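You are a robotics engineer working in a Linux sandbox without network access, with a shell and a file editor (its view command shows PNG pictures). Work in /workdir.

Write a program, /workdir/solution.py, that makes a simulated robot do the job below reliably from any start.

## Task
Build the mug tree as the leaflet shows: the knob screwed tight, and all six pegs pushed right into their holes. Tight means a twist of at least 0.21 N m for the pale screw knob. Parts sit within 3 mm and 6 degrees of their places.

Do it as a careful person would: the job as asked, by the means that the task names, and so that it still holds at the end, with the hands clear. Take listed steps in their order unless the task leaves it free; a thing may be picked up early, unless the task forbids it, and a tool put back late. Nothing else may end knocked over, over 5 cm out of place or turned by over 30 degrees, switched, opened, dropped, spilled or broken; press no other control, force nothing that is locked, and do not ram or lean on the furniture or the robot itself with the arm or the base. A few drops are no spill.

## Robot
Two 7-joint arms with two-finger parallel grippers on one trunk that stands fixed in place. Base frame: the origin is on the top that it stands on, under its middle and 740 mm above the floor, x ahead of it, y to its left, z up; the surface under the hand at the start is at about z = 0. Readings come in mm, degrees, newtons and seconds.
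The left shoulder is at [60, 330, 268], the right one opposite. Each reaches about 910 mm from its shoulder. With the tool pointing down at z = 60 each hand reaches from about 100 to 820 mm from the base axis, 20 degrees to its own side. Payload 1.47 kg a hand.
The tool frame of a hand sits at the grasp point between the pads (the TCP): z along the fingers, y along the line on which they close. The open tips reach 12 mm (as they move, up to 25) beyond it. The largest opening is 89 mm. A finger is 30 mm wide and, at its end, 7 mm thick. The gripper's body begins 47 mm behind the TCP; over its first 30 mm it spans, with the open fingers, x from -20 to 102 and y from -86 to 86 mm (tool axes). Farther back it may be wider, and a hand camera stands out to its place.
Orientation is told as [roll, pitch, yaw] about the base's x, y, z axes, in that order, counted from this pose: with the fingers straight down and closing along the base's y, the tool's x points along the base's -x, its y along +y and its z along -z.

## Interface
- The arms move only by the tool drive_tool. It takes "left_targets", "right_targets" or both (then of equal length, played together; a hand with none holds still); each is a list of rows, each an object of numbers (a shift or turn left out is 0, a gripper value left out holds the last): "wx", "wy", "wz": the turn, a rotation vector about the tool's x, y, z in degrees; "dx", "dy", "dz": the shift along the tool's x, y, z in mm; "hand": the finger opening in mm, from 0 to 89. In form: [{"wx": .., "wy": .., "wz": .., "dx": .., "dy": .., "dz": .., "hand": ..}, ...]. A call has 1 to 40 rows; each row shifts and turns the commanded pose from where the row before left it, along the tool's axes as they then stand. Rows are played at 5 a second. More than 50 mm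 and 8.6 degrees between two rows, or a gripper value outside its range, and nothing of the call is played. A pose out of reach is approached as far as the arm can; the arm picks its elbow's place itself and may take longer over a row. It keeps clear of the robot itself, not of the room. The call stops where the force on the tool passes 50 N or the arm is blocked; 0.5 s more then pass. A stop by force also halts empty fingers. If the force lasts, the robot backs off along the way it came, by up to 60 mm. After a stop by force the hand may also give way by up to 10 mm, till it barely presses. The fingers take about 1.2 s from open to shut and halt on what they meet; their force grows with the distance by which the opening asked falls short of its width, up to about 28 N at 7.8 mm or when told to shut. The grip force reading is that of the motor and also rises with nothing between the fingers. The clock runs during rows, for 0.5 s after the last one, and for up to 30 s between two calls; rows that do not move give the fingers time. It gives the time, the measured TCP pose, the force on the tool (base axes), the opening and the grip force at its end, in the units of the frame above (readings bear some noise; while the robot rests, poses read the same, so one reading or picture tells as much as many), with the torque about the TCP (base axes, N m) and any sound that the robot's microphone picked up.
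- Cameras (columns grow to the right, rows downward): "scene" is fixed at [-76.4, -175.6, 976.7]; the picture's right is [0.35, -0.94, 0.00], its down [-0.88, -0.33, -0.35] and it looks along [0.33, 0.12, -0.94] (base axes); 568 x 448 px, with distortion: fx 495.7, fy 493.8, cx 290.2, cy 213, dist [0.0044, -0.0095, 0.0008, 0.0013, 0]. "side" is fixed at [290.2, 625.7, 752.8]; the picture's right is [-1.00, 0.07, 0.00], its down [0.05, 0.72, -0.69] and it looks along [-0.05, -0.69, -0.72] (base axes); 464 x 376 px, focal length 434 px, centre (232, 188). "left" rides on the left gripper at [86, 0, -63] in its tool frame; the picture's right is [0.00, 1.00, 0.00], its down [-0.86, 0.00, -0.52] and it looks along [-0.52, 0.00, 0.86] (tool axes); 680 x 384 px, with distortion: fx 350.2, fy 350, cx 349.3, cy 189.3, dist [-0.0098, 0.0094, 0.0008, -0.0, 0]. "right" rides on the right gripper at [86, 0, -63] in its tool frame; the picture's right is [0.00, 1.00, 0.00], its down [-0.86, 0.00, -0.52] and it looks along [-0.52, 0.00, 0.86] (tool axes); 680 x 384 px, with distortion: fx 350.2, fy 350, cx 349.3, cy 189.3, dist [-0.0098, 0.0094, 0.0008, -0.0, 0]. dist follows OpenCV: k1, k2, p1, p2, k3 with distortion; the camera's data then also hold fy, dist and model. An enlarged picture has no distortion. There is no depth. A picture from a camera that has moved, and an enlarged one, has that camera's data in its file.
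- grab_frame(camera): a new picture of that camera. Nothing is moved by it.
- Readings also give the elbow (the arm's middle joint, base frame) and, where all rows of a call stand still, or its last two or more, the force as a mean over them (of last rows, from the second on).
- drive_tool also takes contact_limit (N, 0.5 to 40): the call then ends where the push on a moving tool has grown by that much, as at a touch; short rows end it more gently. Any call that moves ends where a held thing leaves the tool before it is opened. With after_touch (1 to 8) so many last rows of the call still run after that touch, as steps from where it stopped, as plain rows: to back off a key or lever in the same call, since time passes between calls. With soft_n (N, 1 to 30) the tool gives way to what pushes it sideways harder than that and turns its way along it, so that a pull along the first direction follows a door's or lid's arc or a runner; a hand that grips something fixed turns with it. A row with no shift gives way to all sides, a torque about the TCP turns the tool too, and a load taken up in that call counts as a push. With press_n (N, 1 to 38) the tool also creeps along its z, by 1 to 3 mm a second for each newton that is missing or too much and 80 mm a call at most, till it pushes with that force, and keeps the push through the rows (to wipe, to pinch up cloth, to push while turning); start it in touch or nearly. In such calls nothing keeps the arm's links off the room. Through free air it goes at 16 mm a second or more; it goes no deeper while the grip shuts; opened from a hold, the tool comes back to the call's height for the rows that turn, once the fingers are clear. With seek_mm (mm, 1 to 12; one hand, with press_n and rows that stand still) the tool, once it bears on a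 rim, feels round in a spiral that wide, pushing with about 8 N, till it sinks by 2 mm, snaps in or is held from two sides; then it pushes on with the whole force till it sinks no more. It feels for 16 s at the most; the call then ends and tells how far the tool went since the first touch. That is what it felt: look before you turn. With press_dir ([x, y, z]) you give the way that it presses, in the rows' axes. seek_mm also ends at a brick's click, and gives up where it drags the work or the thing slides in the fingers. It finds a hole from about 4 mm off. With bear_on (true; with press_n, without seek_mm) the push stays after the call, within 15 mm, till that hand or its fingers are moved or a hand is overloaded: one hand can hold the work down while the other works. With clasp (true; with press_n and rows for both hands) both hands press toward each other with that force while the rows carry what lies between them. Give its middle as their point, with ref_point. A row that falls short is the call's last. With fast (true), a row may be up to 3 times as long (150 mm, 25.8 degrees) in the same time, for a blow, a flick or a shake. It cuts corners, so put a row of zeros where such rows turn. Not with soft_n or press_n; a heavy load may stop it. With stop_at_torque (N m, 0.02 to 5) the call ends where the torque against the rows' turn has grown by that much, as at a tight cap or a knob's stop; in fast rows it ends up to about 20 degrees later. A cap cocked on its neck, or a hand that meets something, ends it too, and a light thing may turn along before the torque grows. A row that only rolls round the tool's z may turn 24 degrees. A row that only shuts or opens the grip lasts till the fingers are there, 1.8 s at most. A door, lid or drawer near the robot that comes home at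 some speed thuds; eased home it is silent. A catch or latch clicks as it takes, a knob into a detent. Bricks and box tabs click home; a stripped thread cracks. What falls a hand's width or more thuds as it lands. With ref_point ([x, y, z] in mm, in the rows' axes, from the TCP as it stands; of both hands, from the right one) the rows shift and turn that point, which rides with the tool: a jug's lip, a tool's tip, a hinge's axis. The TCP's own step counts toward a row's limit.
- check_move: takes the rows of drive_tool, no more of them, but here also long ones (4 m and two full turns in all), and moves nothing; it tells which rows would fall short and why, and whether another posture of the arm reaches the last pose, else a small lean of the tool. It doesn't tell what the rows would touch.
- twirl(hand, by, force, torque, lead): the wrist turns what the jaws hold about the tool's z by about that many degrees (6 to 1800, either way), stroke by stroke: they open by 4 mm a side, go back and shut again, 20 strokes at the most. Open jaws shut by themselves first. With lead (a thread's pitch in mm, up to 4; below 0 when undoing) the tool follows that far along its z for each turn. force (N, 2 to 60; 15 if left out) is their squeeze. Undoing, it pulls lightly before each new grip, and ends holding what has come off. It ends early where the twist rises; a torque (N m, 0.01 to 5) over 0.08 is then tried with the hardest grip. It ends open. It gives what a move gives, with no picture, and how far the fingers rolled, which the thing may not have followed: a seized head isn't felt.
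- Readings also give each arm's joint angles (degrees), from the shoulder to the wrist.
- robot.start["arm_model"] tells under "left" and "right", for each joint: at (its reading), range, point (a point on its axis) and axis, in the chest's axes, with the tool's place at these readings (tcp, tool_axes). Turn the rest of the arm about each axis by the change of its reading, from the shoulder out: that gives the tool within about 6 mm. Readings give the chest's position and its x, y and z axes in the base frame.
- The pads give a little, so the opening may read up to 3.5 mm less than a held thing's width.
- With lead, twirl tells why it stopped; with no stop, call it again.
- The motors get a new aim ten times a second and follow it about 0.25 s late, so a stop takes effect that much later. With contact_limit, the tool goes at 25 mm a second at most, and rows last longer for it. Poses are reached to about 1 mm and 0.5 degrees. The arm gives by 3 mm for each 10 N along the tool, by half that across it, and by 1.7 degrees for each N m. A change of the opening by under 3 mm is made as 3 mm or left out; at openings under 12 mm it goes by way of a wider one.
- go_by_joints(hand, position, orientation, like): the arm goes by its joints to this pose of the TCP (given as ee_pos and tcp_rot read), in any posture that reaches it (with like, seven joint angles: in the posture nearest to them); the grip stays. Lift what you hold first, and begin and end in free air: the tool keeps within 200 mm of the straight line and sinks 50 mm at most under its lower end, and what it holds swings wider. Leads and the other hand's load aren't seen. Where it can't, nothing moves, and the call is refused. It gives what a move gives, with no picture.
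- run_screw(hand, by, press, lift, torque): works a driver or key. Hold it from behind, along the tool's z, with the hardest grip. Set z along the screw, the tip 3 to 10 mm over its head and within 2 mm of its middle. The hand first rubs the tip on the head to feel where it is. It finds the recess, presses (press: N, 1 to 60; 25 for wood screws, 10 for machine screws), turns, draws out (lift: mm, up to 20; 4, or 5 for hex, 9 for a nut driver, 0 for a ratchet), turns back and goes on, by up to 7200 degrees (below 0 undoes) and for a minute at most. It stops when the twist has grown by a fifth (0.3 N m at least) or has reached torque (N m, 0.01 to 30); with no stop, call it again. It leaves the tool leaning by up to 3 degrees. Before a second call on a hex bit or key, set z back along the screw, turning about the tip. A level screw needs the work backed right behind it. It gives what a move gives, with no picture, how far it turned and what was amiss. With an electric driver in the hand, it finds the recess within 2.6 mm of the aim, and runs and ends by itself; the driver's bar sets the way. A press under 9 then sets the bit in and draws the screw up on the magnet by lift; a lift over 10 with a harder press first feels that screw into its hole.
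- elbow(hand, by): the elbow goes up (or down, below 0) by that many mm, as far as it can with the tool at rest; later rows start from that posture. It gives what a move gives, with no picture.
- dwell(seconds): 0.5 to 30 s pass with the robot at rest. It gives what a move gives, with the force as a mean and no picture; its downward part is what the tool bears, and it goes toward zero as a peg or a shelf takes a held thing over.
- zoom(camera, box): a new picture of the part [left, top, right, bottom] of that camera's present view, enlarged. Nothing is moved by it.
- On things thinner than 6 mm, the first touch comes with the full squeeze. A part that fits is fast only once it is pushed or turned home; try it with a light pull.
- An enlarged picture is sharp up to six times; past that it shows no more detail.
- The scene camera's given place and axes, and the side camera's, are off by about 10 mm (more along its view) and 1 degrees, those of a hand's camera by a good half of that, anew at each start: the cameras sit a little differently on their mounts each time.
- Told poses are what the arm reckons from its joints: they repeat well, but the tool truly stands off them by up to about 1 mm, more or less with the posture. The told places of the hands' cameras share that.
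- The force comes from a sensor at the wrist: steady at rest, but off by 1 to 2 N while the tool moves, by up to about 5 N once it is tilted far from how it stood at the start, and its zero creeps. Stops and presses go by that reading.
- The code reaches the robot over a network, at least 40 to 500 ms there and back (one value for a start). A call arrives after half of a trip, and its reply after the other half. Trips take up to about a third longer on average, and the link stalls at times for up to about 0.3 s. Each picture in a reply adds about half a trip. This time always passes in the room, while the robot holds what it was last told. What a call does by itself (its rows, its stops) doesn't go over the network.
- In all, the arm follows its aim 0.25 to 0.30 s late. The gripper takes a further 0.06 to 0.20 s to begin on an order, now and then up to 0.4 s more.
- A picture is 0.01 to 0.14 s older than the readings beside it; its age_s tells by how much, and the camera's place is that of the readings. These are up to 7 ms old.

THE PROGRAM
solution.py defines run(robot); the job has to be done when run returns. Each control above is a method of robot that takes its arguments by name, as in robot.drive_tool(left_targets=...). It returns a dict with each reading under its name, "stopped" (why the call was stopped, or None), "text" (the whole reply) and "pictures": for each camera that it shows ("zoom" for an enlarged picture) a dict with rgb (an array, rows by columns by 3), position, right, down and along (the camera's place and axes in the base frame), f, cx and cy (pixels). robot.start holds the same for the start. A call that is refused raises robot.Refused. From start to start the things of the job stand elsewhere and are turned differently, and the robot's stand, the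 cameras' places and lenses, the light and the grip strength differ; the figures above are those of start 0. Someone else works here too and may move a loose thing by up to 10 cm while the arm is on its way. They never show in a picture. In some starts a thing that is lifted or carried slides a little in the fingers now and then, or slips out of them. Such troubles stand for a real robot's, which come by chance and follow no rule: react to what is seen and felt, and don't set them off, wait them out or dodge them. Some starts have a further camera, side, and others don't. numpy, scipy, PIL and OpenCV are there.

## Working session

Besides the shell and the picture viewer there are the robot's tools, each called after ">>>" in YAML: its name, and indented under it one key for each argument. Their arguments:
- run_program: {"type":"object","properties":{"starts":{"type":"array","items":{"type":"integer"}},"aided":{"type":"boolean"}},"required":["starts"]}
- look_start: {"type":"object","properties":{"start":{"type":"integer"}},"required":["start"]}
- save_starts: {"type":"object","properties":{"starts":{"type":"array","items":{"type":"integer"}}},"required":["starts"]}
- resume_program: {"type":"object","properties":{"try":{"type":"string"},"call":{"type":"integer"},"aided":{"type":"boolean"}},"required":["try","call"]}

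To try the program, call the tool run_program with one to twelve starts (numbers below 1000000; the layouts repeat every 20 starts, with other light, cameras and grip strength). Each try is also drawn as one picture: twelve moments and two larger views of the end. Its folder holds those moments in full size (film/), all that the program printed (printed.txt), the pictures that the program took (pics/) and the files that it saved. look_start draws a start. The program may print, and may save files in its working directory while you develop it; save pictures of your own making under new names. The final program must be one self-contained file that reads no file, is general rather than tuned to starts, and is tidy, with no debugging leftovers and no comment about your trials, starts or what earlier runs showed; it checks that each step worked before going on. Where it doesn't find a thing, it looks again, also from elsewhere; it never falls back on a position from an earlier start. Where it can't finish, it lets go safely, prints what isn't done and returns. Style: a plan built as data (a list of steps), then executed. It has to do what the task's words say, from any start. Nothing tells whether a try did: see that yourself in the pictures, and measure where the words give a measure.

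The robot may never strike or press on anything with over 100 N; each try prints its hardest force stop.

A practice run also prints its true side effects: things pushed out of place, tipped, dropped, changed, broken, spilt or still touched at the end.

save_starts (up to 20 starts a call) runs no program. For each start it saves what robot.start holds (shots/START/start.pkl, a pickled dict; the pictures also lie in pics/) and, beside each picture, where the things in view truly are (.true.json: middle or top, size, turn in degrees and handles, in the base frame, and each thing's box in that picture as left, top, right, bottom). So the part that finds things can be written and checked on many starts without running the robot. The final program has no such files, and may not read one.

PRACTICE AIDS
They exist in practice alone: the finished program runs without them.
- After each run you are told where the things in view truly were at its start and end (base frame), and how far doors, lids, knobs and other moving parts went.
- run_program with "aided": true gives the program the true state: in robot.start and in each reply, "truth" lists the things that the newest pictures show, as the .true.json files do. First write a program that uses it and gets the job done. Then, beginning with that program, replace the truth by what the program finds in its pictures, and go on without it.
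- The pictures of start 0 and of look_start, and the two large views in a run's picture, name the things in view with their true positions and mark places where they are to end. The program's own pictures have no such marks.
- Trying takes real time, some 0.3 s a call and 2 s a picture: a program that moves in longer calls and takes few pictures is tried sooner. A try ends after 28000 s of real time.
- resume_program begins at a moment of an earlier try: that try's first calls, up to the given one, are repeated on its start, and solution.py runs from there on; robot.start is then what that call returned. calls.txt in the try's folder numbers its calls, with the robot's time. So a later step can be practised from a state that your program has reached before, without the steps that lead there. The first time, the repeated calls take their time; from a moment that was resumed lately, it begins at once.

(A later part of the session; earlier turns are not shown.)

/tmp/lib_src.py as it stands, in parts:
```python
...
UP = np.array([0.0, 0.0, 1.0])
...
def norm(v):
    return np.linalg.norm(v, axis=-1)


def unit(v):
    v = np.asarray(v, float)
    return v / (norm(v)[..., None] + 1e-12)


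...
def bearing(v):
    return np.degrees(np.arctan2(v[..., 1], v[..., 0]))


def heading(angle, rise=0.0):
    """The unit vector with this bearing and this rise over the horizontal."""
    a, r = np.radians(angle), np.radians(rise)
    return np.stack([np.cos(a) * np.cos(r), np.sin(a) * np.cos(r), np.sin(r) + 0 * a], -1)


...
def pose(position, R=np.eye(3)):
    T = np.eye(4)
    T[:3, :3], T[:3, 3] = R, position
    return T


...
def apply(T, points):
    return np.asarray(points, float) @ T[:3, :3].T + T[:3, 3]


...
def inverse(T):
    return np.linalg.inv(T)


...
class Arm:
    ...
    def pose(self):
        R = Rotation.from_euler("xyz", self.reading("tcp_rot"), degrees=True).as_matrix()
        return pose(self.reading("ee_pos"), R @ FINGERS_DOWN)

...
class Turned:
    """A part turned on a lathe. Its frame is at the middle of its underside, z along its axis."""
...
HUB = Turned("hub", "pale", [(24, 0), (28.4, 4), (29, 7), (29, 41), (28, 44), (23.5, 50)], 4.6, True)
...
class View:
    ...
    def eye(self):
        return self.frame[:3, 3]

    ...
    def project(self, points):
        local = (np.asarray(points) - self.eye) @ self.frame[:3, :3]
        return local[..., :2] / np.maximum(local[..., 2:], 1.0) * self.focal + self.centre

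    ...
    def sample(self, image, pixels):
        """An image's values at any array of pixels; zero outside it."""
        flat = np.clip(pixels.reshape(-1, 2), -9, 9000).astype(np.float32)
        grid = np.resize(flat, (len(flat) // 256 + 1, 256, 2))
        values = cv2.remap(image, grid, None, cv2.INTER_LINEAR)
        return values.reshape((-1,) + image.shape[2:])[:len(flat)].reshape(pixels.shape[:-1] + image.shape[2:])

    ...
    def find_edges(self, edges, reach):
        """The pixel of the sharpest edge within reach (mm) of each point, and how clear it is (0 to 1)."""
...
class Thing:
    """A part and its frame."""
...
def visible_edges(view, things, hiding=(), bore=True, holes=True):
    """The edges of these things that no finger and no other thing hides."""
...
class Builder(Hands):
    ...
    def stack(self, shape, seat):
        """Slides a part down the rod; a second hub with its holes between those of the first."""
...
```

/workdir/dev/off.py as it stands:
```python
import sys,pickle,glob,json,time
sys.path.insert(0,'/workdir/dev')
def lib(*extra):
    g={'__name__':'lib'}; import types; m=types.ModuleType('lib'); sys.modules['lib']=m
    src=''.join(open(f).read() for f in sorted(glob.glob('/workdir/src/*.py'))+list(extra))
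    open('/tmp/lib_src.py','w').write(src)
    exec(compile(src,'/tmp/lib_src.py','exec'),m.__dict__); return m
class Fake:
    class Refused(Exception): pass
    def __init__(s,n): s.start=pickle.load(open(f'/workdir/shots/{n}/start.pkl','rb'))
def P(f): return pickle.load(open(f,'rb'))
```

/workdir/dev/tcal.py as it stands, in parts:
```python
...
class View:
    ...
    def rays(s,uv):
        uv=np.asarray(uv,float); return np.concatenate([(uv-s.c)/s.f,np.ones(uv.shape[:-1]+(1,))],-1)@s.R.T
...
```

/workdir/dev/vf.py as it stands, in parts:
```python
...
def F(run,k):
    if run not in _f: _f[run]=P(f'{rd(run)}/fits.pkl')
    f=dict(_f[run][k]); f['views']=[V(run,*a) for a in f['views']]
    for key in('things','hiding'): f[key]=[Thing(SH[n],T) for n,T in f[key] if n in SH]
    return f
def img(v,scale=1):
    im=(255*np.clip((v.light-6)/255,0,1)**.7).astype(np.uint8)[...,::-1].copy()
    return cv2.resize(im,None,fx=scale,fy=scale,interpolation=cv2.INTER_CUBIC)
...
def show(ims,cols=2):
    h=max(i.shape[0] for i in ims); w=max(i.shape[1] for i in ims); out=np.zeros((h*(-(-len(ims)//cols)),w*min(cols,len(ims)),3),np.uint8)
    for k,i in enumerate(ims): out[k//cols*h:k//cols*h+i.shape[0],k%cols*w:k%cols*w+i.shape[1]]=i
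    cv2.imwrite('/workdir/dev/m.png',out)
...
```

View /workdir/dev/m.png

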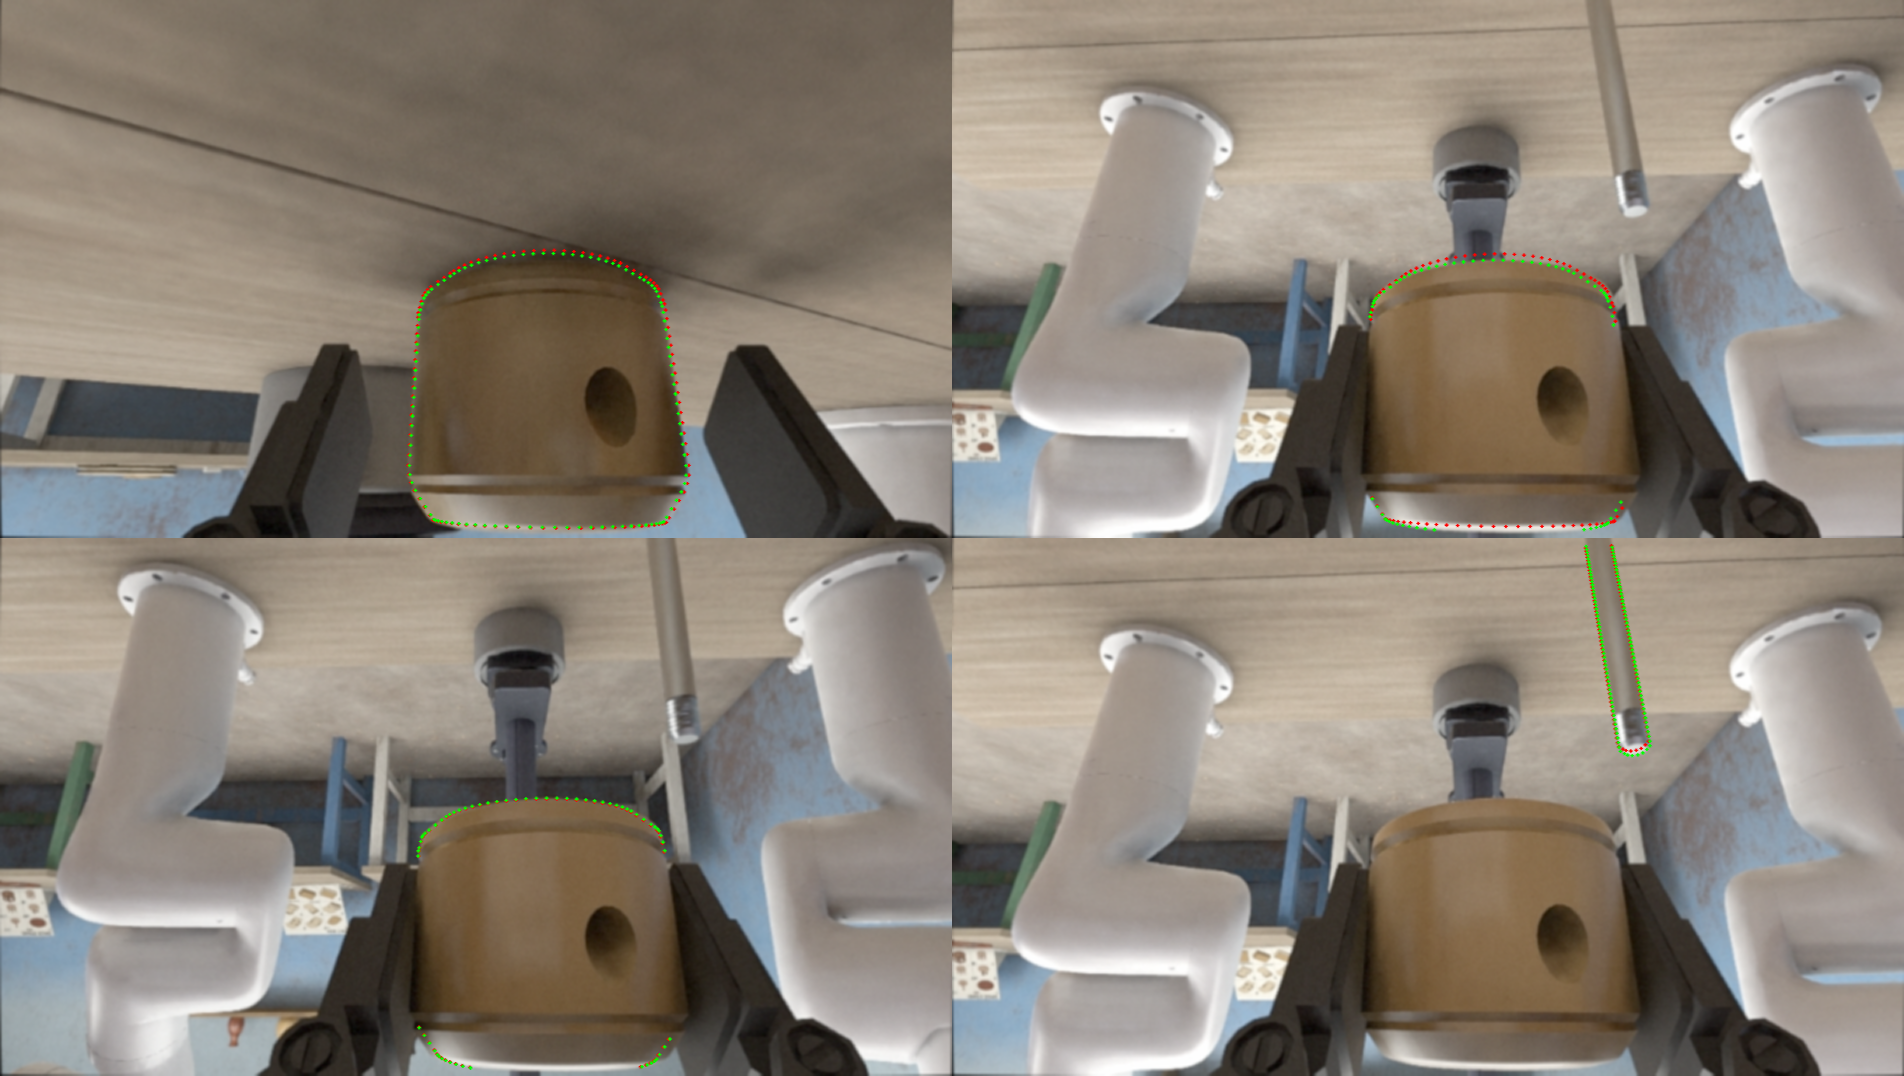

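```bash
cd /workdir; for s in 2 5; do echo == $s; grep -E "fit#|MOUNT|!!!|=====|PIC.*thread" runs/015_start$s/log.txt | cut -c1-200 | sed 's/stack>thread>//' | awk '!(/PIC/ && c++%2==0)' | head -$((s==2?42:200)) | sed -n "1,42p;105,200p"; done
```

```text
== 2
   0.0 ===== find the parts
  19.7 MOUNT [ 2.5 -2.3  1. ] [-0.  -0.3  0.2] 0.77
  35.7 MOUNT [-2.1  3.9  7.9] [-0.1 -0.1 -0.6] 0.81
  35.7    fit#0 place_foot>find_foot>settle v[1, 2, 3, 4, 5, 6] ['foot'] d[-0.6 -1.3  0. ] r[ 0.  0.  0.] -> [ 175.4   29.7    0. ] yaw0.0 ag0.72 n313
  35.7 ===== lower hub onto the rod
  49.0    fit#1 take>confirm>settle v[7] ['hub'] d[ 0.1 -1.2  0. ] r[ 0.  0.  0.] -> [ 317.4  203.2    0. ] yaw-20.0 ag0.96 n134
  56.2    fit#2 take>confirm>settle v[8] ['hub'] d[-1.9  1.5  0. ] r[ 0.  0.  0.] -> [ 315.5  204.7    0. ] yaw-20.0 ag0.83 n81
  70.3 PIC 10 left look [('foot',176,29,141,-25,0),('hub',157,65,331,-83,0)]
  70.3    fit#3 measure_load v[9, 10] ['hub'] d[ 0.5 -0.3 -1.2] r[-0.1  2.3  0.1] -> [14.8 -0.2 32. ] yaw-12.4 ag0.79 n86
  70.3    fit#4 measure_holes v[10] ['hub'] d[ 0.1 -0.1 -0.1] r[ 0.9  0.   1.2] -> [14.9 -0.3 31.9] yaw-9.4 ag0.73 n67
  70.3    fit#5 measure_tree v[9, 10] ['rod'] d[-1.2 -1.7  0.3] r[ 0.  0.  0.] -> [ 174.2   27.9    0.3] yaw0.0 ag0.97 n247
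  88.7    fit#6 stack v[11] ['hub'] d[ 0.5 -0.2  0.2] r[ 0.  0.  0.] -> [ 174.7   27.7   98.2] yaw40.4 ag0.73 n126
  88.7    fit#7 stack>measure_hub v[11] ['hub'] d[ 0.6 -0.1  0.2] r[ 0.  0.  0.] -> [ 174.8   27.8   98.2] yaw40.4 ag0.78 n131
  88.7    fit#8 stack>measure_hub>measure_holes v[11] ['hub'] d[ 0.   0.  -0.1] r[ 0.   0.   2.5] -> [ 174.8   27.8   98.1] yaw38.9 ag0.85 n154
  88.7 ===== long spacer onto the rod
  96.1    fit#9 take>confirm>settle v[12] ['spacer'] d[-0.9  0.7  0. ] r[ 0.  0.  0.] -> [ 238.5  225.8    0. ] yaw0.0 ag0.97 n165
 103.5    fit#10 take>confirm>settle v[13] ['spacer'] d[ 0.  -0.2  0. ] r[ 0.  0.  0.] -> [ 238.5  225.6    0. ] yaw0.0 ag0.86 n110
 117.3 PIC 15 left look [('foot',175,28,141,-25,0),('hub',175,28,123,-80,0),('spacer',213,17,332,131,0)]
 117.3    fit#11 measure_load v[14, 15] ['spacer'] d[ 0.7  0.1 -0.3] r[-0.2  0.2  0.1] -> [ 16.5   0.1  35.2] yaw-64.9 ag0.91 n140
 117.3    fit#12 measure_tree v[14, 15] ['rod', 'hub'] d[ 0.9  2.  -0.4] r[ 0.  0.  0.] -> [175.1  30.   -0.4] yaw0.0 ag0.94 n242
 133.7    fit#13 stack v[16] ['spacer'] d[-0.2  0.2  0.1] r[ 0.  0.  0.] -> [ 174.9   30.1  148.1] yaw-40.1 ag0.98 n153
 133.7 ===== upper hub onto the rod, its holes between the lower ones
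 146.8    fit#14 take>confirm>settle v[17] ['hub'] d[-0.3 -2.4  0. ] r[ 0.  0.  0.] -> [ 226.8  303.3    0. ] yaw-24.0 ag0.72 n159
 154.2    fit#15 take>confirm>settle v[18] ['hub'] d[-1.   1.4  0. ] r[ 0.  0.  0.] -> [ 225.8  304.7    0. ] yaw-24.0 ag0.94 n84
 169.0 PIC 20 right look [('foot',175,29,141,-24,0),('hub',175,28,123,-80,0),('hub',194,65,332,-140,0),('spacer',175,29,174,131,0)]
 169.0    fit#16 measure_load v[19, 20] ['hub'] d[ 0.4  0.2 -0.7] r[-0.1  3.1  0.1] -> [ 16.4   0.3  31.4] yaw-7.7 ag0.84 n88
 169.0    fit#17 measure_holes v[20] ['hub'] d[-0.  0.  0.] r[ 0.1  0.   0.1] -> [ 16.4   0.3  31.4] yaw-12.6 ag0.71 n67
 169.0    fit#18 measure_tree v[19, 20] ['rod', 'spacer'] d[-1.5 -2.6 -0.1] r[ 0.  0.  0.] -> [173.6  27.3  -0.1] yaw0.0 ag1.00 n212
 183.4 !!!!! Trouble the hub does not go down the rod
 188.7 PIC 22 right look [('foot',175,29,141,-25,0),('hub',175,29,123,-80,0),('hub',195,62,331,-143,2),('spacer',175,28,174,131,0)]
 188.7    fit#19 measure_load v[21, 22] ['hub'] d[ 0.1 -0.2 -0.3] r[ 0.1  2.  -0.1] -> [ 17.1   0.1  30.6] yaw-13.0 ag0.85 n80
 188.7    fit#20 measure_holes v[22] ['hub'] d[-0.1 -0.1  0.1] r[ 0.4  0.   0.5] -> [ 17.1   0.1  30.7] yaw-9.5 ag0.73 n60
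 188.7    fit#21 measure_tree v[21, 22] ['rod', 'spacer'] d[-0.7  0.8 -0.7] r[ 0.  0.  0.] -> [172.9  28.1  -0.7] yaw0.0 ag1.00 n176
 202.0 !!!!! Trouble the hub does not go down the rod
 207.1 PIC 24 right look [('foot',175,29,141,-25,0),('hub',175,29,123,-80,0),('hub',192,64,330,-141,4),('spacer',175,28,174,131,0)]
 207.1    fit#22 measure_load v[23, 24] ['hub'] d[ 0.1  0.   0.4] r[ 0.   1.1 -0. ] -> [ 17.5   0.1  30.7] yaw-9.6 ag0.89 n82
 207.1    fit#23 measure_holes v[24] ['hub'] d[-0.   0.   0.1] r[-0. -0. -0.] -> [ 17.5   0.1  30.8] yaw-11.0 ag0.76 n64
 207.1    fit#24 measure_tree v[23, 24] ['rod', 'spacer'] d[ 0.7 -0.5  0.1] r[ 0.  0.  0.] -> [ 173.6   27.6    0.1] yaw0.0 ag1.00 n160
 221.2 !!!!! Trouble the hub does not go down the rod
 226.3 PIC 26 right look [('foot',173,29,141,-25,0),('hub',173,29,123,-81,0),('hub',193,63,331,-142,4),('spacer',173,29,174,131,0)]
 226.3    fit#25 measure_load v[25, 26] ['hub'] d[-0.1  0.   0. ] r[ 0.1  0.7 -0.1] -> [ 17.6   0.1  30.7] yaw-11.2 ag0.90 n80
 226.3    fit#26 measure_holes v[26] ['hub'] d[ 0.   0.1 -0. ] r[-0.3  0.  -0.3] -> [ 17.7   0.2  30.7] yaw-9.1 ag0.79 n63
== 5
   0.0 ===== find the parts
  18.0 MOUNT [-4.   2.2  3.3] [-0.4  0.2  0. ] 0.84
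  32.2 MOUNT [ -0.1  -3.4 -13.5] [ 0.2  0.5 -0.1] 0.87
  32.2    fit#0 place_foot>find_foot>settle v[1, 2, 3, 4, 5, 6] ['foot'] d[-4.5  0.5  0. ] r[ 0.  0.  0.] -> [ 290.5   52.5    0. ] yaw0.0 ag0.80 n318
  32.2 ===== lower hub onto the rod
  44.9    fit#1 take>confirm>settle v[7] ['hub'] d[-1.   1.7  0. ] r[ 0.  0.  0.] -> [ 351.9  276.5    0. ] yaw20.0 ag0.96 n135
  51.6    fit#2 take>confirm>settle v[8] ['hub'] d[ 1.3  0.7  0. ] r[ 0.  0.  0.] -> [ 353.2  277.3    0. ] yaw20.0 ag0.92 n89
  63.9 PIC 10 right look [('foot',291,52,141,-101,0),('hub',273,17,331,-138,0)]
  63.9    fit#3 measure_load v[9, 10] ['hub'] d[-0.3 -0.  -0.1] r[ 0.2  3.3 -0.1] -> [15.5 -0.1 32.1] yaw173.5 ag0.90 n98
  63.9    fit#4 measure_holes v[10] ['hub'] d[ 0.   0.1  0. ] r[ 0.4 -0.   0.5] -> [ 15.5   0.   32.1] yaw171.8 ag0.92 n57
  63.9    fit#5 measure_tree v[9, 10] ['rod'] d[-0.4 -0.4  1. ] r[ 0.  0.  0.] -> [ 290.    52.1    1. ] yaw0.0 ag0.91 n270
  77.2 !!!!! Trouble the hub does not go down the rod
  82.1 PIC 12 right look [('foot',291,52,141,-101,0),('hub',270,17,330,-139,2)]
  82.1    fit#6 measure_load v[11, 12] ['hub'] d[-0.4  0.   0.2] r[-0.1  1.5  0.1] -> [ 15.6   0.1  31.8] yaw171.6 ag0.93 n100
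  82.1    fit#7 measure_holes v[12] ['hub'] d[ 0.   0.1 -0.1] r[ 0.6 -0.   0.7] -> [ 15.7   0.2  31.8] yaw170.3 ag0.83 n58
  82.1    fit#8 measure_tree v[11, 12] ['rod'] d[ 1.3 -0.7 -0.3] r[ 0.  0.  0.] -> [291.4  51.5  -0.3] yaw0.0 ag0.92 n248
  95.0 !!!!! Trouble the hub does not go down the rod
  99.5 PIC 14 right look [('foot',291,51,141,-102,0),('hub',271,16,331,-141,2)]
  99.5    fit#9 measure_load v[13, 14] ['hub'] d[-0.  -0.2 -0.1] r[-0.1  2.   0.1] -> [ 16.3   0.1  31.1] yaw170.0 ag0.90 n96
  99.5    fit#10 measure_holes v[14] ['hub'] d[ 0.  -0.1 -0. ] r[ 1.  -0.   1.1] -> [ 16.4   0.   31.1] yaw170.7 ag0.87 n58
  99.5    fit#11 measure_tree v[13, 14] ['rod'] d[ 1.1 -0.8  0.1] r[ 0.  0.  0.] -> [ 292.5   50.6    0.1] yaw0.0 ag0.88 n239
 112.4 !!!!! Trouble the hub does not go down the rod
 117.2 PIC 16 right look [('foot',292,50,141,-101,0),('hub',274,16,330,-140,3)]
 117.2    fit#12 measure_load v[15, 16] ['hub'] d[-0.4 -0.1 -0.1] r[ 0.1  0.  -0.1] -> [16.  -0.1 31. ] yaw170.7 ag0.89 n92
 117.2    fit#13 measure_holes v[16] ['hub'] d[ 0.1  0.  -0.1] r[-0.  0. -0.] -> [16.  -0.1 30.9] yaw169.3 ag0.85 n55
 117.2    fit#14 measure_tree v[15, 16] ['rod'] d[-0.5 -0.6  1. ] r[ 0.  0.  0.] -> [ 292.    50.1    1. ] yaw0.0 ag0.90 n224
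 130.2 !!!!! Trouble the hub does not go down the rod
 134.9 PIC 18 right look [('foot',292,50,141,-101,0),('hub',272,16,331,-141,2)]
 134.9    fit#15 measure_load v[17, 18] ['hub'] d[-0.5 -0.   0.4] r[ 0.2  0.4 -0.2] -> [15.6 -0.3 31.2] yaw169.2 ag0.84 n92
 134.9    fit#16 measure_holes v[18] ['hub'] d[ 0.   0.1 -0. ] r[ 0. -0.  0.] -> [15.6 -0.2 31.2] yaw169.3 ag0.82 n56
 134.9    fit#17 measure_tree v[17, 18] ['rod'] d[ 1.9 -0.5 -0.1] r[ 0.  0.  0.] -> [293.9  49.5  -0.1] yaw0.0 ag0.91 n228
 147.7 !!!!! Trouble the hub does not go down the rod
 152.3 PIC 20 right look [('foot',293,50,141,-101,0),('hub',274,15,330,-141,2)]
 152.3    fit#18 measure_load v[19, 20] ['hub'] d[-0.3 -0.1 -0.2] r[ 0.1 -0.2 -0.1] -> [15.2 -0.4 31.1] yaw169.3 ag0.82 n92
 152.3    fit#19 measure_holes v[20] ['hub'] d[-0.  0. -0.] r[ 0.6 -0.   0.6] -> [15.2 -0.3 31.1] yaw170.5 ag0.79 n56
 152.3    fit#20 measure_tree v[19, 20] ['rod'] d[ 0.5 -0.6  0.1] r[ 0.  0.  0.] -> [ 294.4   48.9    0.1] yaw0.0 ag0.85 n222
 170.7    fit#21 stack v[21] ['hub'] d[ 0.8  0.8  0.7] r[ 0.  0.  0.] -> [ 295.2   49.7   98.7] yaw-20.3 ag0.88 n125
 170.7    fit#22 stack>measure_hub v[21] ['hub'] d[ 0.8  0.8  0.7] r[ 0.  0.  0.] -> [ 295.2   49.7   98.7] yaw-20.3 ag0.89 n125
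 170.7    fit#23 stack>measure_hub>measure_holes v[21] ['hub'] d[-0.3  0.1 -0. ] r[ 0.   0.   1.2] -> [ 294.9   49.8   98.7] yaw-20.2 ag0.88 n173
 170.7 ===== long spacer onto the rod
 177.2    fit#24 take>confirm>settle v[22] ['spacer'] d[ 0.2  0.4  0. ] r[ 0.  0.  0.] -> [ 386.3  192.5    0. ] yaw0.0 ag1.00 n165
 183.8    fit#25 take>confirm>settle v[23] ['spacer'] d[-0.1 -0.4  0. ] r[ 0.  0.  0.] -> [ 386.2  192.1    0. ] yaw0.0 ag0.98 n120
 516.1    fit#71 tighten_knob>over_knob>measure_tree v[61] ['hub', 'collar', 'knob'] d[-0.6 -0.3 -1.4] r[ 0.  0.  0.] -> [ 292.    50.8  198.6] yaw39.2 ag0.90 n270
 518.0 !!!!! Trouble the right arm finds no way
 523.1    fit#72 reach_for_knob>over_knob>measure_tree v[62] ['hub', 'collar', 'knob'] d[ 0.8  0.2 -0.3] r[ 0.  0.  0.] -> [ 292.8   50.9  199.7] yaw39.2 ag0.96 n256
 527.6    fit#73 tighten_knob>over_knob>measure_tree v[63] ['hub', 'collar', 'knob'] d[-0.4  0.1 -1.6] r[ 0.  0.  0.] -> [ 292.4   51.   198.4] yaw39.2 ag0.93 n270
 529.4 !!!!! Trouble the right arm finds no way
 534.6    fit#74 reach_for_knob>over_knob>measure_tree v[64] ['hub', 'collar', 'knob'] d[ 0.3 -0.2 -0.4] r[ 0.  0.  0.] -> [ 292.7   50.8  199.6] yaw39.2 ag0.98 n256
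 539.1    fit#75 tighten_knob>over_knob>measure_tree v[65] ['hub', 'collar', 'knob'] d[-0.2 -0.2 -1.5] r[ 0.  0.  0.] -> [ 292.5   50.6  198.5] yaw39.2 ag0.90 n271
 540.9 !!!!! Trouble the right arm finds no way
 540.9 ===== hands clear
```

```bash
cd /workdir; grep -E "fit#(3[5-9]|[4-6].|70)|=====|!!!" runs/015_start5/log.txt | cut -c1-190 | sed 's/stack>thread>//' | tail -48; S=1.4 N=1 python3 dev/vf.py 015_start5 2 23 53 55
```

```text
 258.7    fit#35 measure_holes v[32] ['hub'] d[-0.1 -0.1  0.1] r[-0.8 -0.  -1. ] -> [ 15.1   0.1  31.6] yaw-141.1 ag0.75 n68
 258.7    fit#36 measure_tree v[31, 32] ['rod', 'spacer'] d[-0.2  0.4  0.6] r[ 0.  0.  0.] -> [ 293.    51.4    0.6] yaw0.0 ag0.97 n207
 272.4 !!!!! Trouble the hub does not go down the rod
 277.0    fit#37 measure_load v[33, 34] ['hub'] d[ 0.5 -0.  -0.1] r[ 0.   0.1 -0. ] -> [ 15.7   0.1  31.5] yaw-141.1 ag0.75 n88
 277.0    fit#38 measure_holes v[34] ['hub'] d[ 0.1  0.1  0.7] r[-1.4 -0.  -1.8] -> [ 15.8   0.1  32.2] yaw-140.4 ag0.80 n70
 277.0    fit#39 measure_tree v[33, 34] ['rod', 'spacer'] d[ 0.  -0.1 -0.1] r[ 0.  0.  0.] -> [293.   51.3  -0.1] yaw0.0 ag1.00 n204
 290.1 !!!!! Trouble the hub does not go down the rod
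 294.6    fit#40 measure_load v[35, 36] ['hub'] d[-0.6  0.1 -0.9] r[ 0.  -0.5 -0. ] -> [ 15.    0.2  31.5] yaw-140.6 ag0.71 n88
 294.6    fit#41 measure_holes v[36] ['hub'] d[ 0.3 -0.1  0.5] r[-2.3 -0.  -3. ] -> [ 15.3   0.1  31.9] yaw-140.3 ag0.82 n69
 294.6    fit#42 measure_tree v[35, 36] ['rod', 'spacer'] d[ 0.2  0.4 -0.1] r[ 0.  0.  0.] -> [293.2  51.7  -0.1] yaw0.0 ag0.96 n200
 307.7    fit#43 stack v[37] ['hub'] d[-0.4 -1.3  0.5] r[ 0.  0.  0.] -> [ 292.8   50.4  200.5] yaw39.8 ag0.84 n123
 307.7    fit#44 stack>measure_hub v[37] ['hub'] d[ 0.1  2.1  0.4] r[ 0.  0.  0.] -> [ 293.3   53.7  200.4] yaw39.8 ag0.87 n129
 307.7    fit#45 stack>measure_hub>measure_holes v[37] ['hub'] d[ 0.1  0.1 -0. ] r[ 0.   0.   2.9] -> [ 293.4   53.9  200.4] yaw40.7 ag0.86 n153
 307.7    fit#46 stack>stagger_hubs>measure_hub v[38] ['hub'] d[-0.2 -1.5 -0.3] r[ 0.  0.  0.] -> [ 293.    50.2   97.7] yaw-20.2 ag0.98 n111
 307.7    fit#47 stagger_hubs>measure_hub>measure_holes v[38] ['hub'] d[ 0.  0.  0.] r[ 0.   0.   3.9] -> [ 293.    50.2   97.8] yaw-20.3 ag0.98 n136
 307.7    fit#48 stack>stagger_hubs>measure_hub v[39] ['hub'] d[-0.4 -1.5  0.5] r[ 0.  0.  0.] -> [ 292.8   50.2  200.5] yaw40.7 ag0.74 n129
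 307.7    fit#49 stagger_hubs>measure_hub>measure_holes v[39] ['hub'] d[-0. -0. -0.] r[ 0.   0.   4.4] -> [ 292.8   50.1  200.5] yaw39.2 ag0.81 n153
 307.7 ===== short collar onto the rod
 326.9    fit#50 take>confirm>settle v[40] ['collar'] d[-1.2  2.1  0. ] r[ 0.  0.  0.] -> [ 208.4  413.3    0. ] yaw0.0 ag0.92 n101
 333.5    fit#51 take>confirm>settle v[41] ['collar'] d[-0.2  0.3  0. ] r[ 0.  0.  0.] -> [ 208.2  413.5    0. ] yaw0.0 ag0.95 n109
 343.0    fit#52 stand_within_reach>set_down>measure_load v[42] ['collar'] d[ 0.4 -0.  -0.4] r[-0.  1. -0.] -> [-12.4   0.   26.6] yaw103.7 ag0.96 n80
 355.1    fit#53 take>confirm>settle v[43] ['collar'] d[-0.8 -1.   0. ] r[ 0.  0.  0.] -> [ 209.7  199.9    0. ] yaw-29.9 ag0.96 n109
 361.6    fit#54 take>confirm>settle v[44] ['collar'] d[ 0.8  0.4  0. ] r[ 0.  0.  0.] -> [ 210.5  200.3    0. ] yaw-29.9 ag0.98 n123
 374.1    fit#55 measure_load v[45, 46] ['collar'] d[ 0.5 -0.  -0.5] r[-0.1 -1.  -0. ] -> [ 1.  -0.  25.4] yaw104.9 ag0.96 n178
 374.1    fit#56 measure_tree v[45, 46] ['rod', 'hub'] d[-0.8 -1.8 -0.2] r[ 0.  0.  0.] -> [292.5  49.8  -0.2] yaw0.0 ag0.91 n351
 385.6    fit#57 stack v[47] ['collar'] d[ 0.1  1.4  3. ] r[ 0.  0.  0.] -> [ 292.6   51.2  253. ] yaw-0.0 ag0.99 n95
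 385.6 ===== knob onto its thread
 393.6    fit#58 take>confirm>settle v[48] ['knob'] d[-0.6 -0.3  0. ] r[ 0.   0.   3.5] -> [ 431.3   44.7   15.7] yaw53.4 ag0.98 n120
 400.3    fit#59 take>confirm>settle v[49] ['knob'] d[-0.3 -0.1  0. ] r[ 0.   0.  -1.9] -> [ 431.5   45.2   15.7] yaw51.5 ag0.96 n115
 412.2    fit#60 stand_within_reach>set_down>measure_load v[50] ['knob'] d[ 0.  -0.1 -0.5] r[ 0.4  0.3 -0.2] -> [  9.5   0.4  38.3] yaw135.7 ag0.92 n87
 431.4    fit#61 take>confirm>settle v[51] ['knob'] d[-0.7  0.3  0. ] r[ 0.  0.  0.] -> [470.3 -79.9   0. ] yaw-89.9 ag0.98 n91
 437.9    fit#62 take>confirm>settle v[52] ['knob'] d[ 0.5  0.5  0. ] r[ 0.  0.  0.] -> [470.8 -79.3   0. ] yaw-89.9 ag0.91 n109
 453.1    fit#63 start_knob>thread>measure_load v[53, 54] ['knob'] d[ 0.9 -0.  -1. ] r[ 0.   0.6 -0. ] -> [ 0.1 -0.  34.5] yaw-15.1 ag0.99 n138
 453.1    fit#64 start_knob>thread>measure_tree v[53, 54] ['rod', 'collar'] d[-0.7  0.9  0.9] r[ 0.  0.  0.] -> [ 291.7   50.7    0.9] yaw0.0 ag0.96 n231
 475.5 ===== knob tight
 475.5    fit#65 tighten_knob>over_knob>measure_tree v[55] ['hub', 'collar', 'knob'] d[ 1.2 -0.3 -1.8] r[ 0.  0.  0.] -> [ 292.9   50.4  198.2] yaw39.2 ag0.92 n265
 477.3 !!!!! Trouble the right arm finds no way
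 488.4    fit#66 reach_for_knob>over_knob>measure_tree v[56] ['hub', 'collar', 'knob'] d[-0.1  0.6 -0.7] r[ 0.  0.  0.] -> [ 292.8   51.   199.3] yaw39.2 ag0.97 n258
 492.9    fit#67 tighten_knob>over_knob>measure_tree v[57] ['hub', 'collar', 'knob'] d[-0.2 -0.2 -1.5] r[ 0.  0.  0.] -> [ 292.6   50.9  198.5] yaw39.2 ag0.92 n270
 494.8 !!!!! Trouble the right arm finds no way
 500.1    fit#68 reach_for_knob>over_knob>measure_tree v[58] ['hub', 'collar', 'knob'] d[-0.   0.1 -0.4] r[ 0.  0.  0.] -> [ 292.5   50.9  199.6] yaw39.2 ag0.96 n258
 504.5    fit#69 tighten_knob>over_knob>measure_tree v[59] ['hub', 'collar', 'knob'] d[-0.3 -0.  -1.6] r[ 0.  0.  0.] -> [ 292.2   50.9  198.4] yaw39.2 ag0.89 n271
 506.4 !!!!! Trouble the right arm finds no way
 511.7    fit#70 reach_for_knob>over_knob>measure_tree v[60] ['hub', 'collar', 'knob'] d[ 0.4  0.1 -0.5] r[ 0.  0.  0.] -> [ 292.6   51.1  199.5] yaw39.2 ag0.97 n257
 518.0 !!!!! Trouble the right arm finds no way
 529.4 !!!!! Trouble the right arm finds no way
 540.9 !!!!! Trouble the right arm finds no way
 540.9 ===== hands clear
```

View /workdir/dev/m.png

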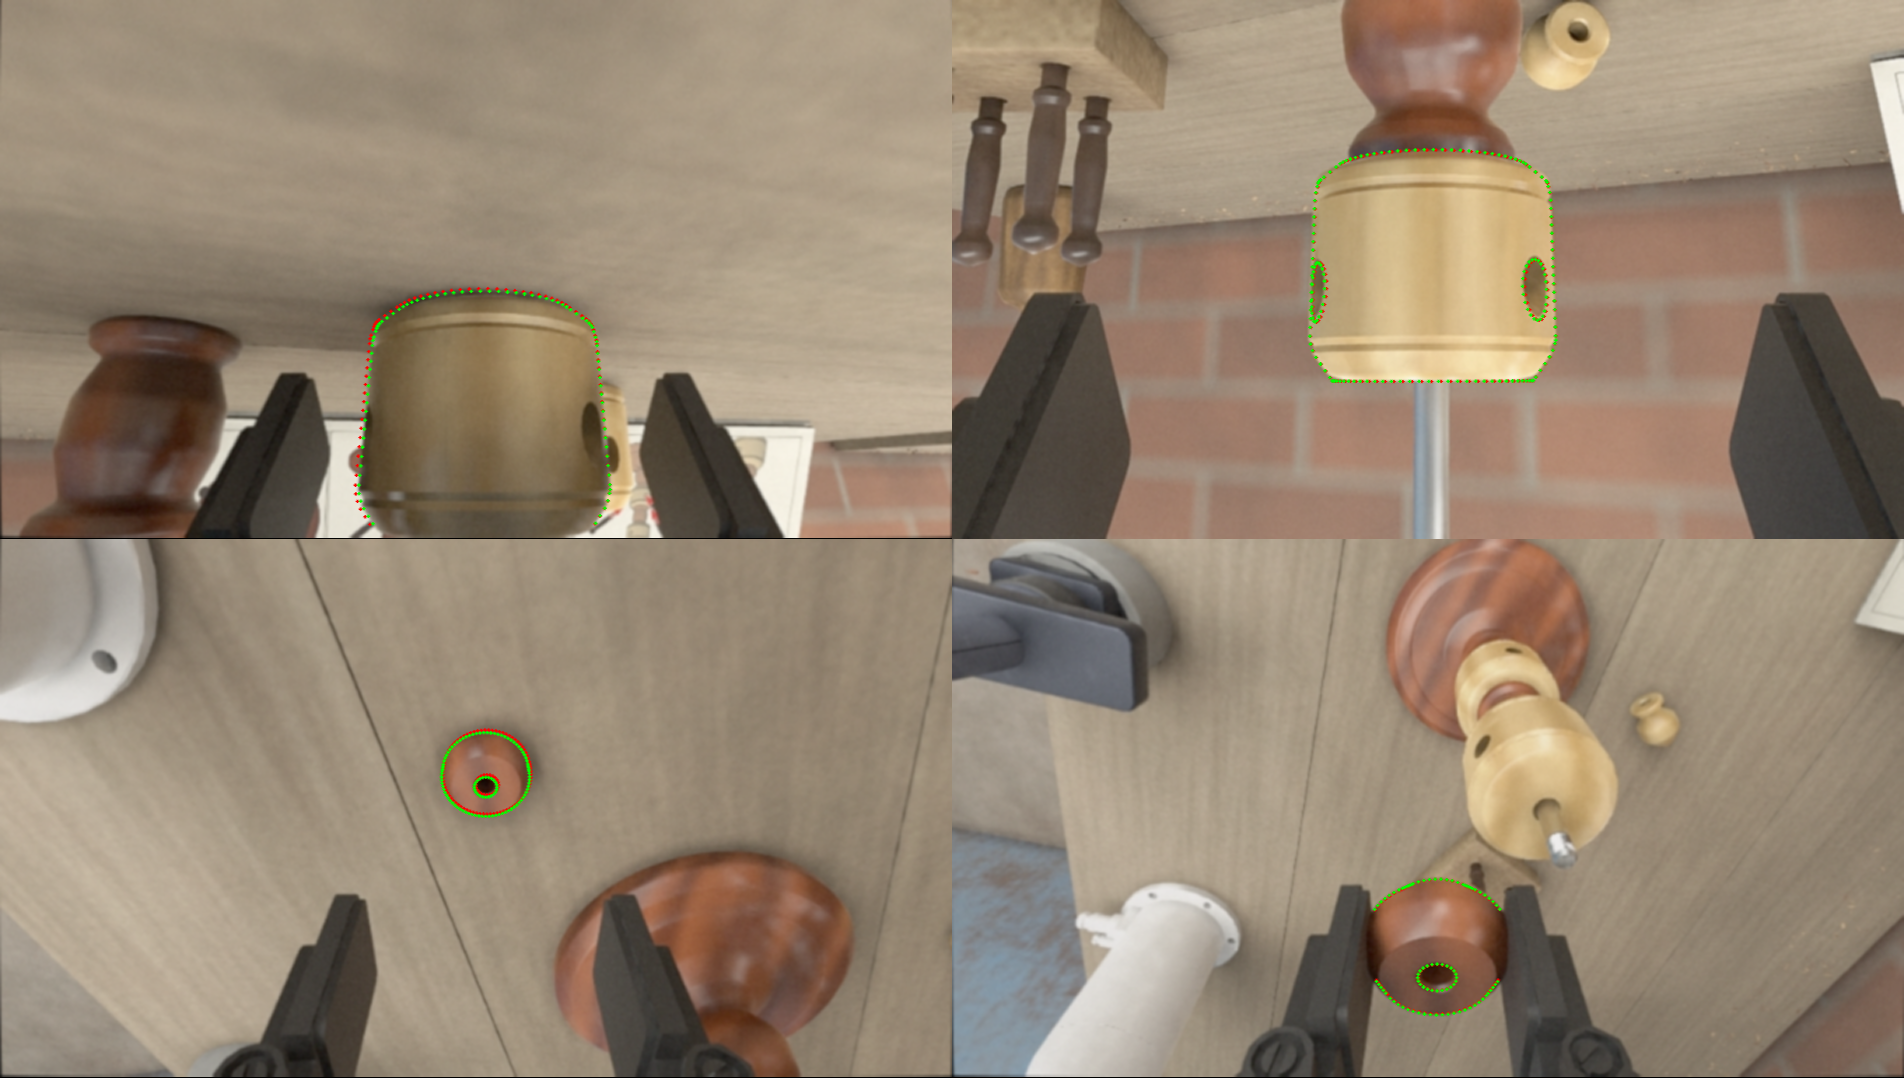

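```bash
cd /workdir; cat > dev/refit.py <<'E'
# refine a profile from logged fits. refit(shape,[(run,fit#),...],profile,fixed)
from vf import *
from scipy.optimize import least_squares
def sd(prof,r,z):
    c=np.r_[[[-5,prof[0,1]]],prof,[[-5,prof[-1,1]]]]; a,b=c[:-1],c[1:]; p=np.stack([r,z],-1)[...,None,:]
    t=np.clip(((p-a)*(b-a)).sum(-1)/((b-a)**2).sum(-1),0,1); d=norm(p-a-t[...,None]*(b-a)).min(-1)
    return np.where(r<np.interp(z,prof[:,1],prof[:,0],left=-1,right=-1),-d,d)
def refit(shape,items,prof,zfix=True,rounds=3,sig=(1.5,1.5,.7)):
    prof=np.array(prof,float); data=[]
    for run,k in items:
        f=F(run,k); th=f['things'][0]
        for v in f['views'][-1:]: data.append([v,th.frame if 'keep' in f or f['spread'][4] else f['motion']@th.frame,f['hiding'],run,k])
    off=np.zeros((len(data),3))
    for it in range(rounds):
        sh=Turned(shape.name,shape.colour,prof,shape.bore,shape.holes); rays=[]
        for (v,T,hid,*_),o in zip(data,off):
            e=visible_edges(v,[Thing(sh,T@pose(o))],hid,bore=False,holes=False); px,c=v.find_edges(e,1.5 if it==0 else 1.0); ok=c>.5
            d=unit(np.c_[(px-v.centre)/v.focal,np.ones(len(px))]@v.frame[:3,:3].T)[ok]; near=v.eye+d*((e.points[ok]-v.eye)*d).sum(1)[:,None]
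            rays.append(apply(inverse(T),near[:,None]+d[:,None]*np.arange(-8,8.1,1)[:,None]))
        p0=prof.copy(); free=np.ones(prof.shape,bool); free[[0,-1],1]=False
        def res(x):
            p=p0.copy(); p[free]=x[:free.sum()]; o=x[free.sum():].reshape(-1,3)
            r=np.concatenate([sd(p,norm((q-oo)[...,:2]),(q-oo)[...,2]).min(1) for q,oo in zip(rays,o)])
            return np.r_[r/.25,(o/sig).ravel()*1.5,(p-p0)[free]/1.0]
        s=least_squares(res,np.r_[prof[free],off.ravel()],loss='soft_l1',max_nfev=12,diff_step=None); prof=p0.copy(); prof[free]=s.x[:free.sum()]; off=s.x[free.sum():].reshape(-1,3)
        print('median',np.median(np.abs(s.fun))*.25,prof.round(1).tolist())
    for d,o in zip(data,off): print(d[3],d[4],o)
    return prof
E
cat > /tmp/r1.py <<'E'
import sys; sys.path.insert(0,'/workdir/dev')
from refit import *
it=[('015_start1',k) for k in(1,2,3)]+[('015_start2',k) for k in(1,2,3,7,14,15,16)]+[('015_start5',k) for k in(1,2,3,22,44,46,48)]
refit(HUB,it,[(24,0),(27,3),(28.8,6),(28.9,9),(28.9,41),(28.8,44),(26.5,47),(23.5,50)])
E
time python3 /tmp/r1.py
```

```text
median 0.13714916795810744 [[21.5, 0.0], [28.2, 2.9], [28.9, 5.6], [28.9, 11.5], [29.0, 40.9], [27.8, 44.5], [24.5, 49.0], [22.1, 50.0]]
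median 0.11599990483106987 [[21.7, 0.0], [28.3, 2.8], [28.9, 5.1], [28.9, 11.6], [29.1, 40.7], [27.7, 44.5], [24.3, 49.0], [21.2, 50.0]]
median 0.11278620963558347 [[21.7, 0.0], [28.2, 2.8], [28.9, 4.9], [28.9, 11.6], [29.1, 40.6], [27.7, 44.5], [24.3, 49.0], [20.9, 50.0]]
015_start1 1 [-0.52 -0.27  0.29]
015_start1 2 [0.17 0.11 1.  ]
015_start1 3 [ 0.03 -0.05  0.72]
015_start2 1 [-1.48  0.12 -0.04]
015_start2 2 [-0.36  0.03 -0.43]
015_start2 3 [0.8  0.29 0.09]
015_start2 7 [-0.61  0.11  0.09]
015_start2 14 [-2.45 -0.22 -1.24]
015_start2 15 [-0.24 -0.01 -0.22]
015_start2 16 [ 0.05 -0.2   0.01]
015_start5 1 [ 1.66 -0.01 -0.59]
015_start5 2 [ 0.55 -0.09 -0.21]
015_start5 3 [0.   0.07 0.17]
015_start5 22 [-1.02  0.   -0.1 ]
015_start5 44 [-1.93 -1.72  0.13]
015_start5 46 [-0.03  0.49  0.26]
015_start5 48 [0.75 0.6  0.07]
real	0m39.561s
user	0m42.499s
sys	0m0.114s
```

```bash
cd /workdir; cat > /tmp/r2.py <<'E'
import sys; sys.path.insert(0,'/workdir/dev')
from vf import *
def rect(v,T,S=12,R=34,z0=-8,z1=58,prof=None):
    e=apply(inverse(T),v.eye); side=heading(bearing(e)+90)
    x,z=np.meshgrid(np.arange(-R,R,1/S),np.arange(z1,z0,-1/S)); pts=apply(T,x[...,None]*side+z[...,None]*UP)
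    im=v.sample(img(v),v.project(pts)).copy()
    for k in range(-R//5*5,R,5):
        for j in range(z0//5*5,z1,5): cv2.circle(im,(int((k+R)*S),int((z1-j)*S)),2 if k%10 or j%10 else 3,(255,0,0),-1)
    ed=visible_edges(v,[Thing(HUB,T)]).points; d=ed-v.eye; n=T[:3,:3]@heading(bearing(e)); q=apply(inverse(T),v.eye+d*(((T[:3,3]-v.eye)@n)/(d@n))[:,None])
    for p in q: cv2.circle(im,(int((p@side+R)*S),int((z1-p[2])*S)),2,(0,255,0),-1)
    print(e)
    return im
ims=[]
for run,k in (('015_start5',49),('015_start5',23),('015_start2',8),('015_start1',3)):
    f=F(run,k); ims.append(rect(f['views'][-1],(f['motion'] if k!=3 else np.eye(4))@f['things'][0].frame))
show(ims)
E
python3 /tmp/r2.py
```

```text
[-176.28 -121.09   57.75]
[-232.56   28.9    48.48]
[216.67 -26.4   55.9 ]
[106.77  46.02  43.59]
```

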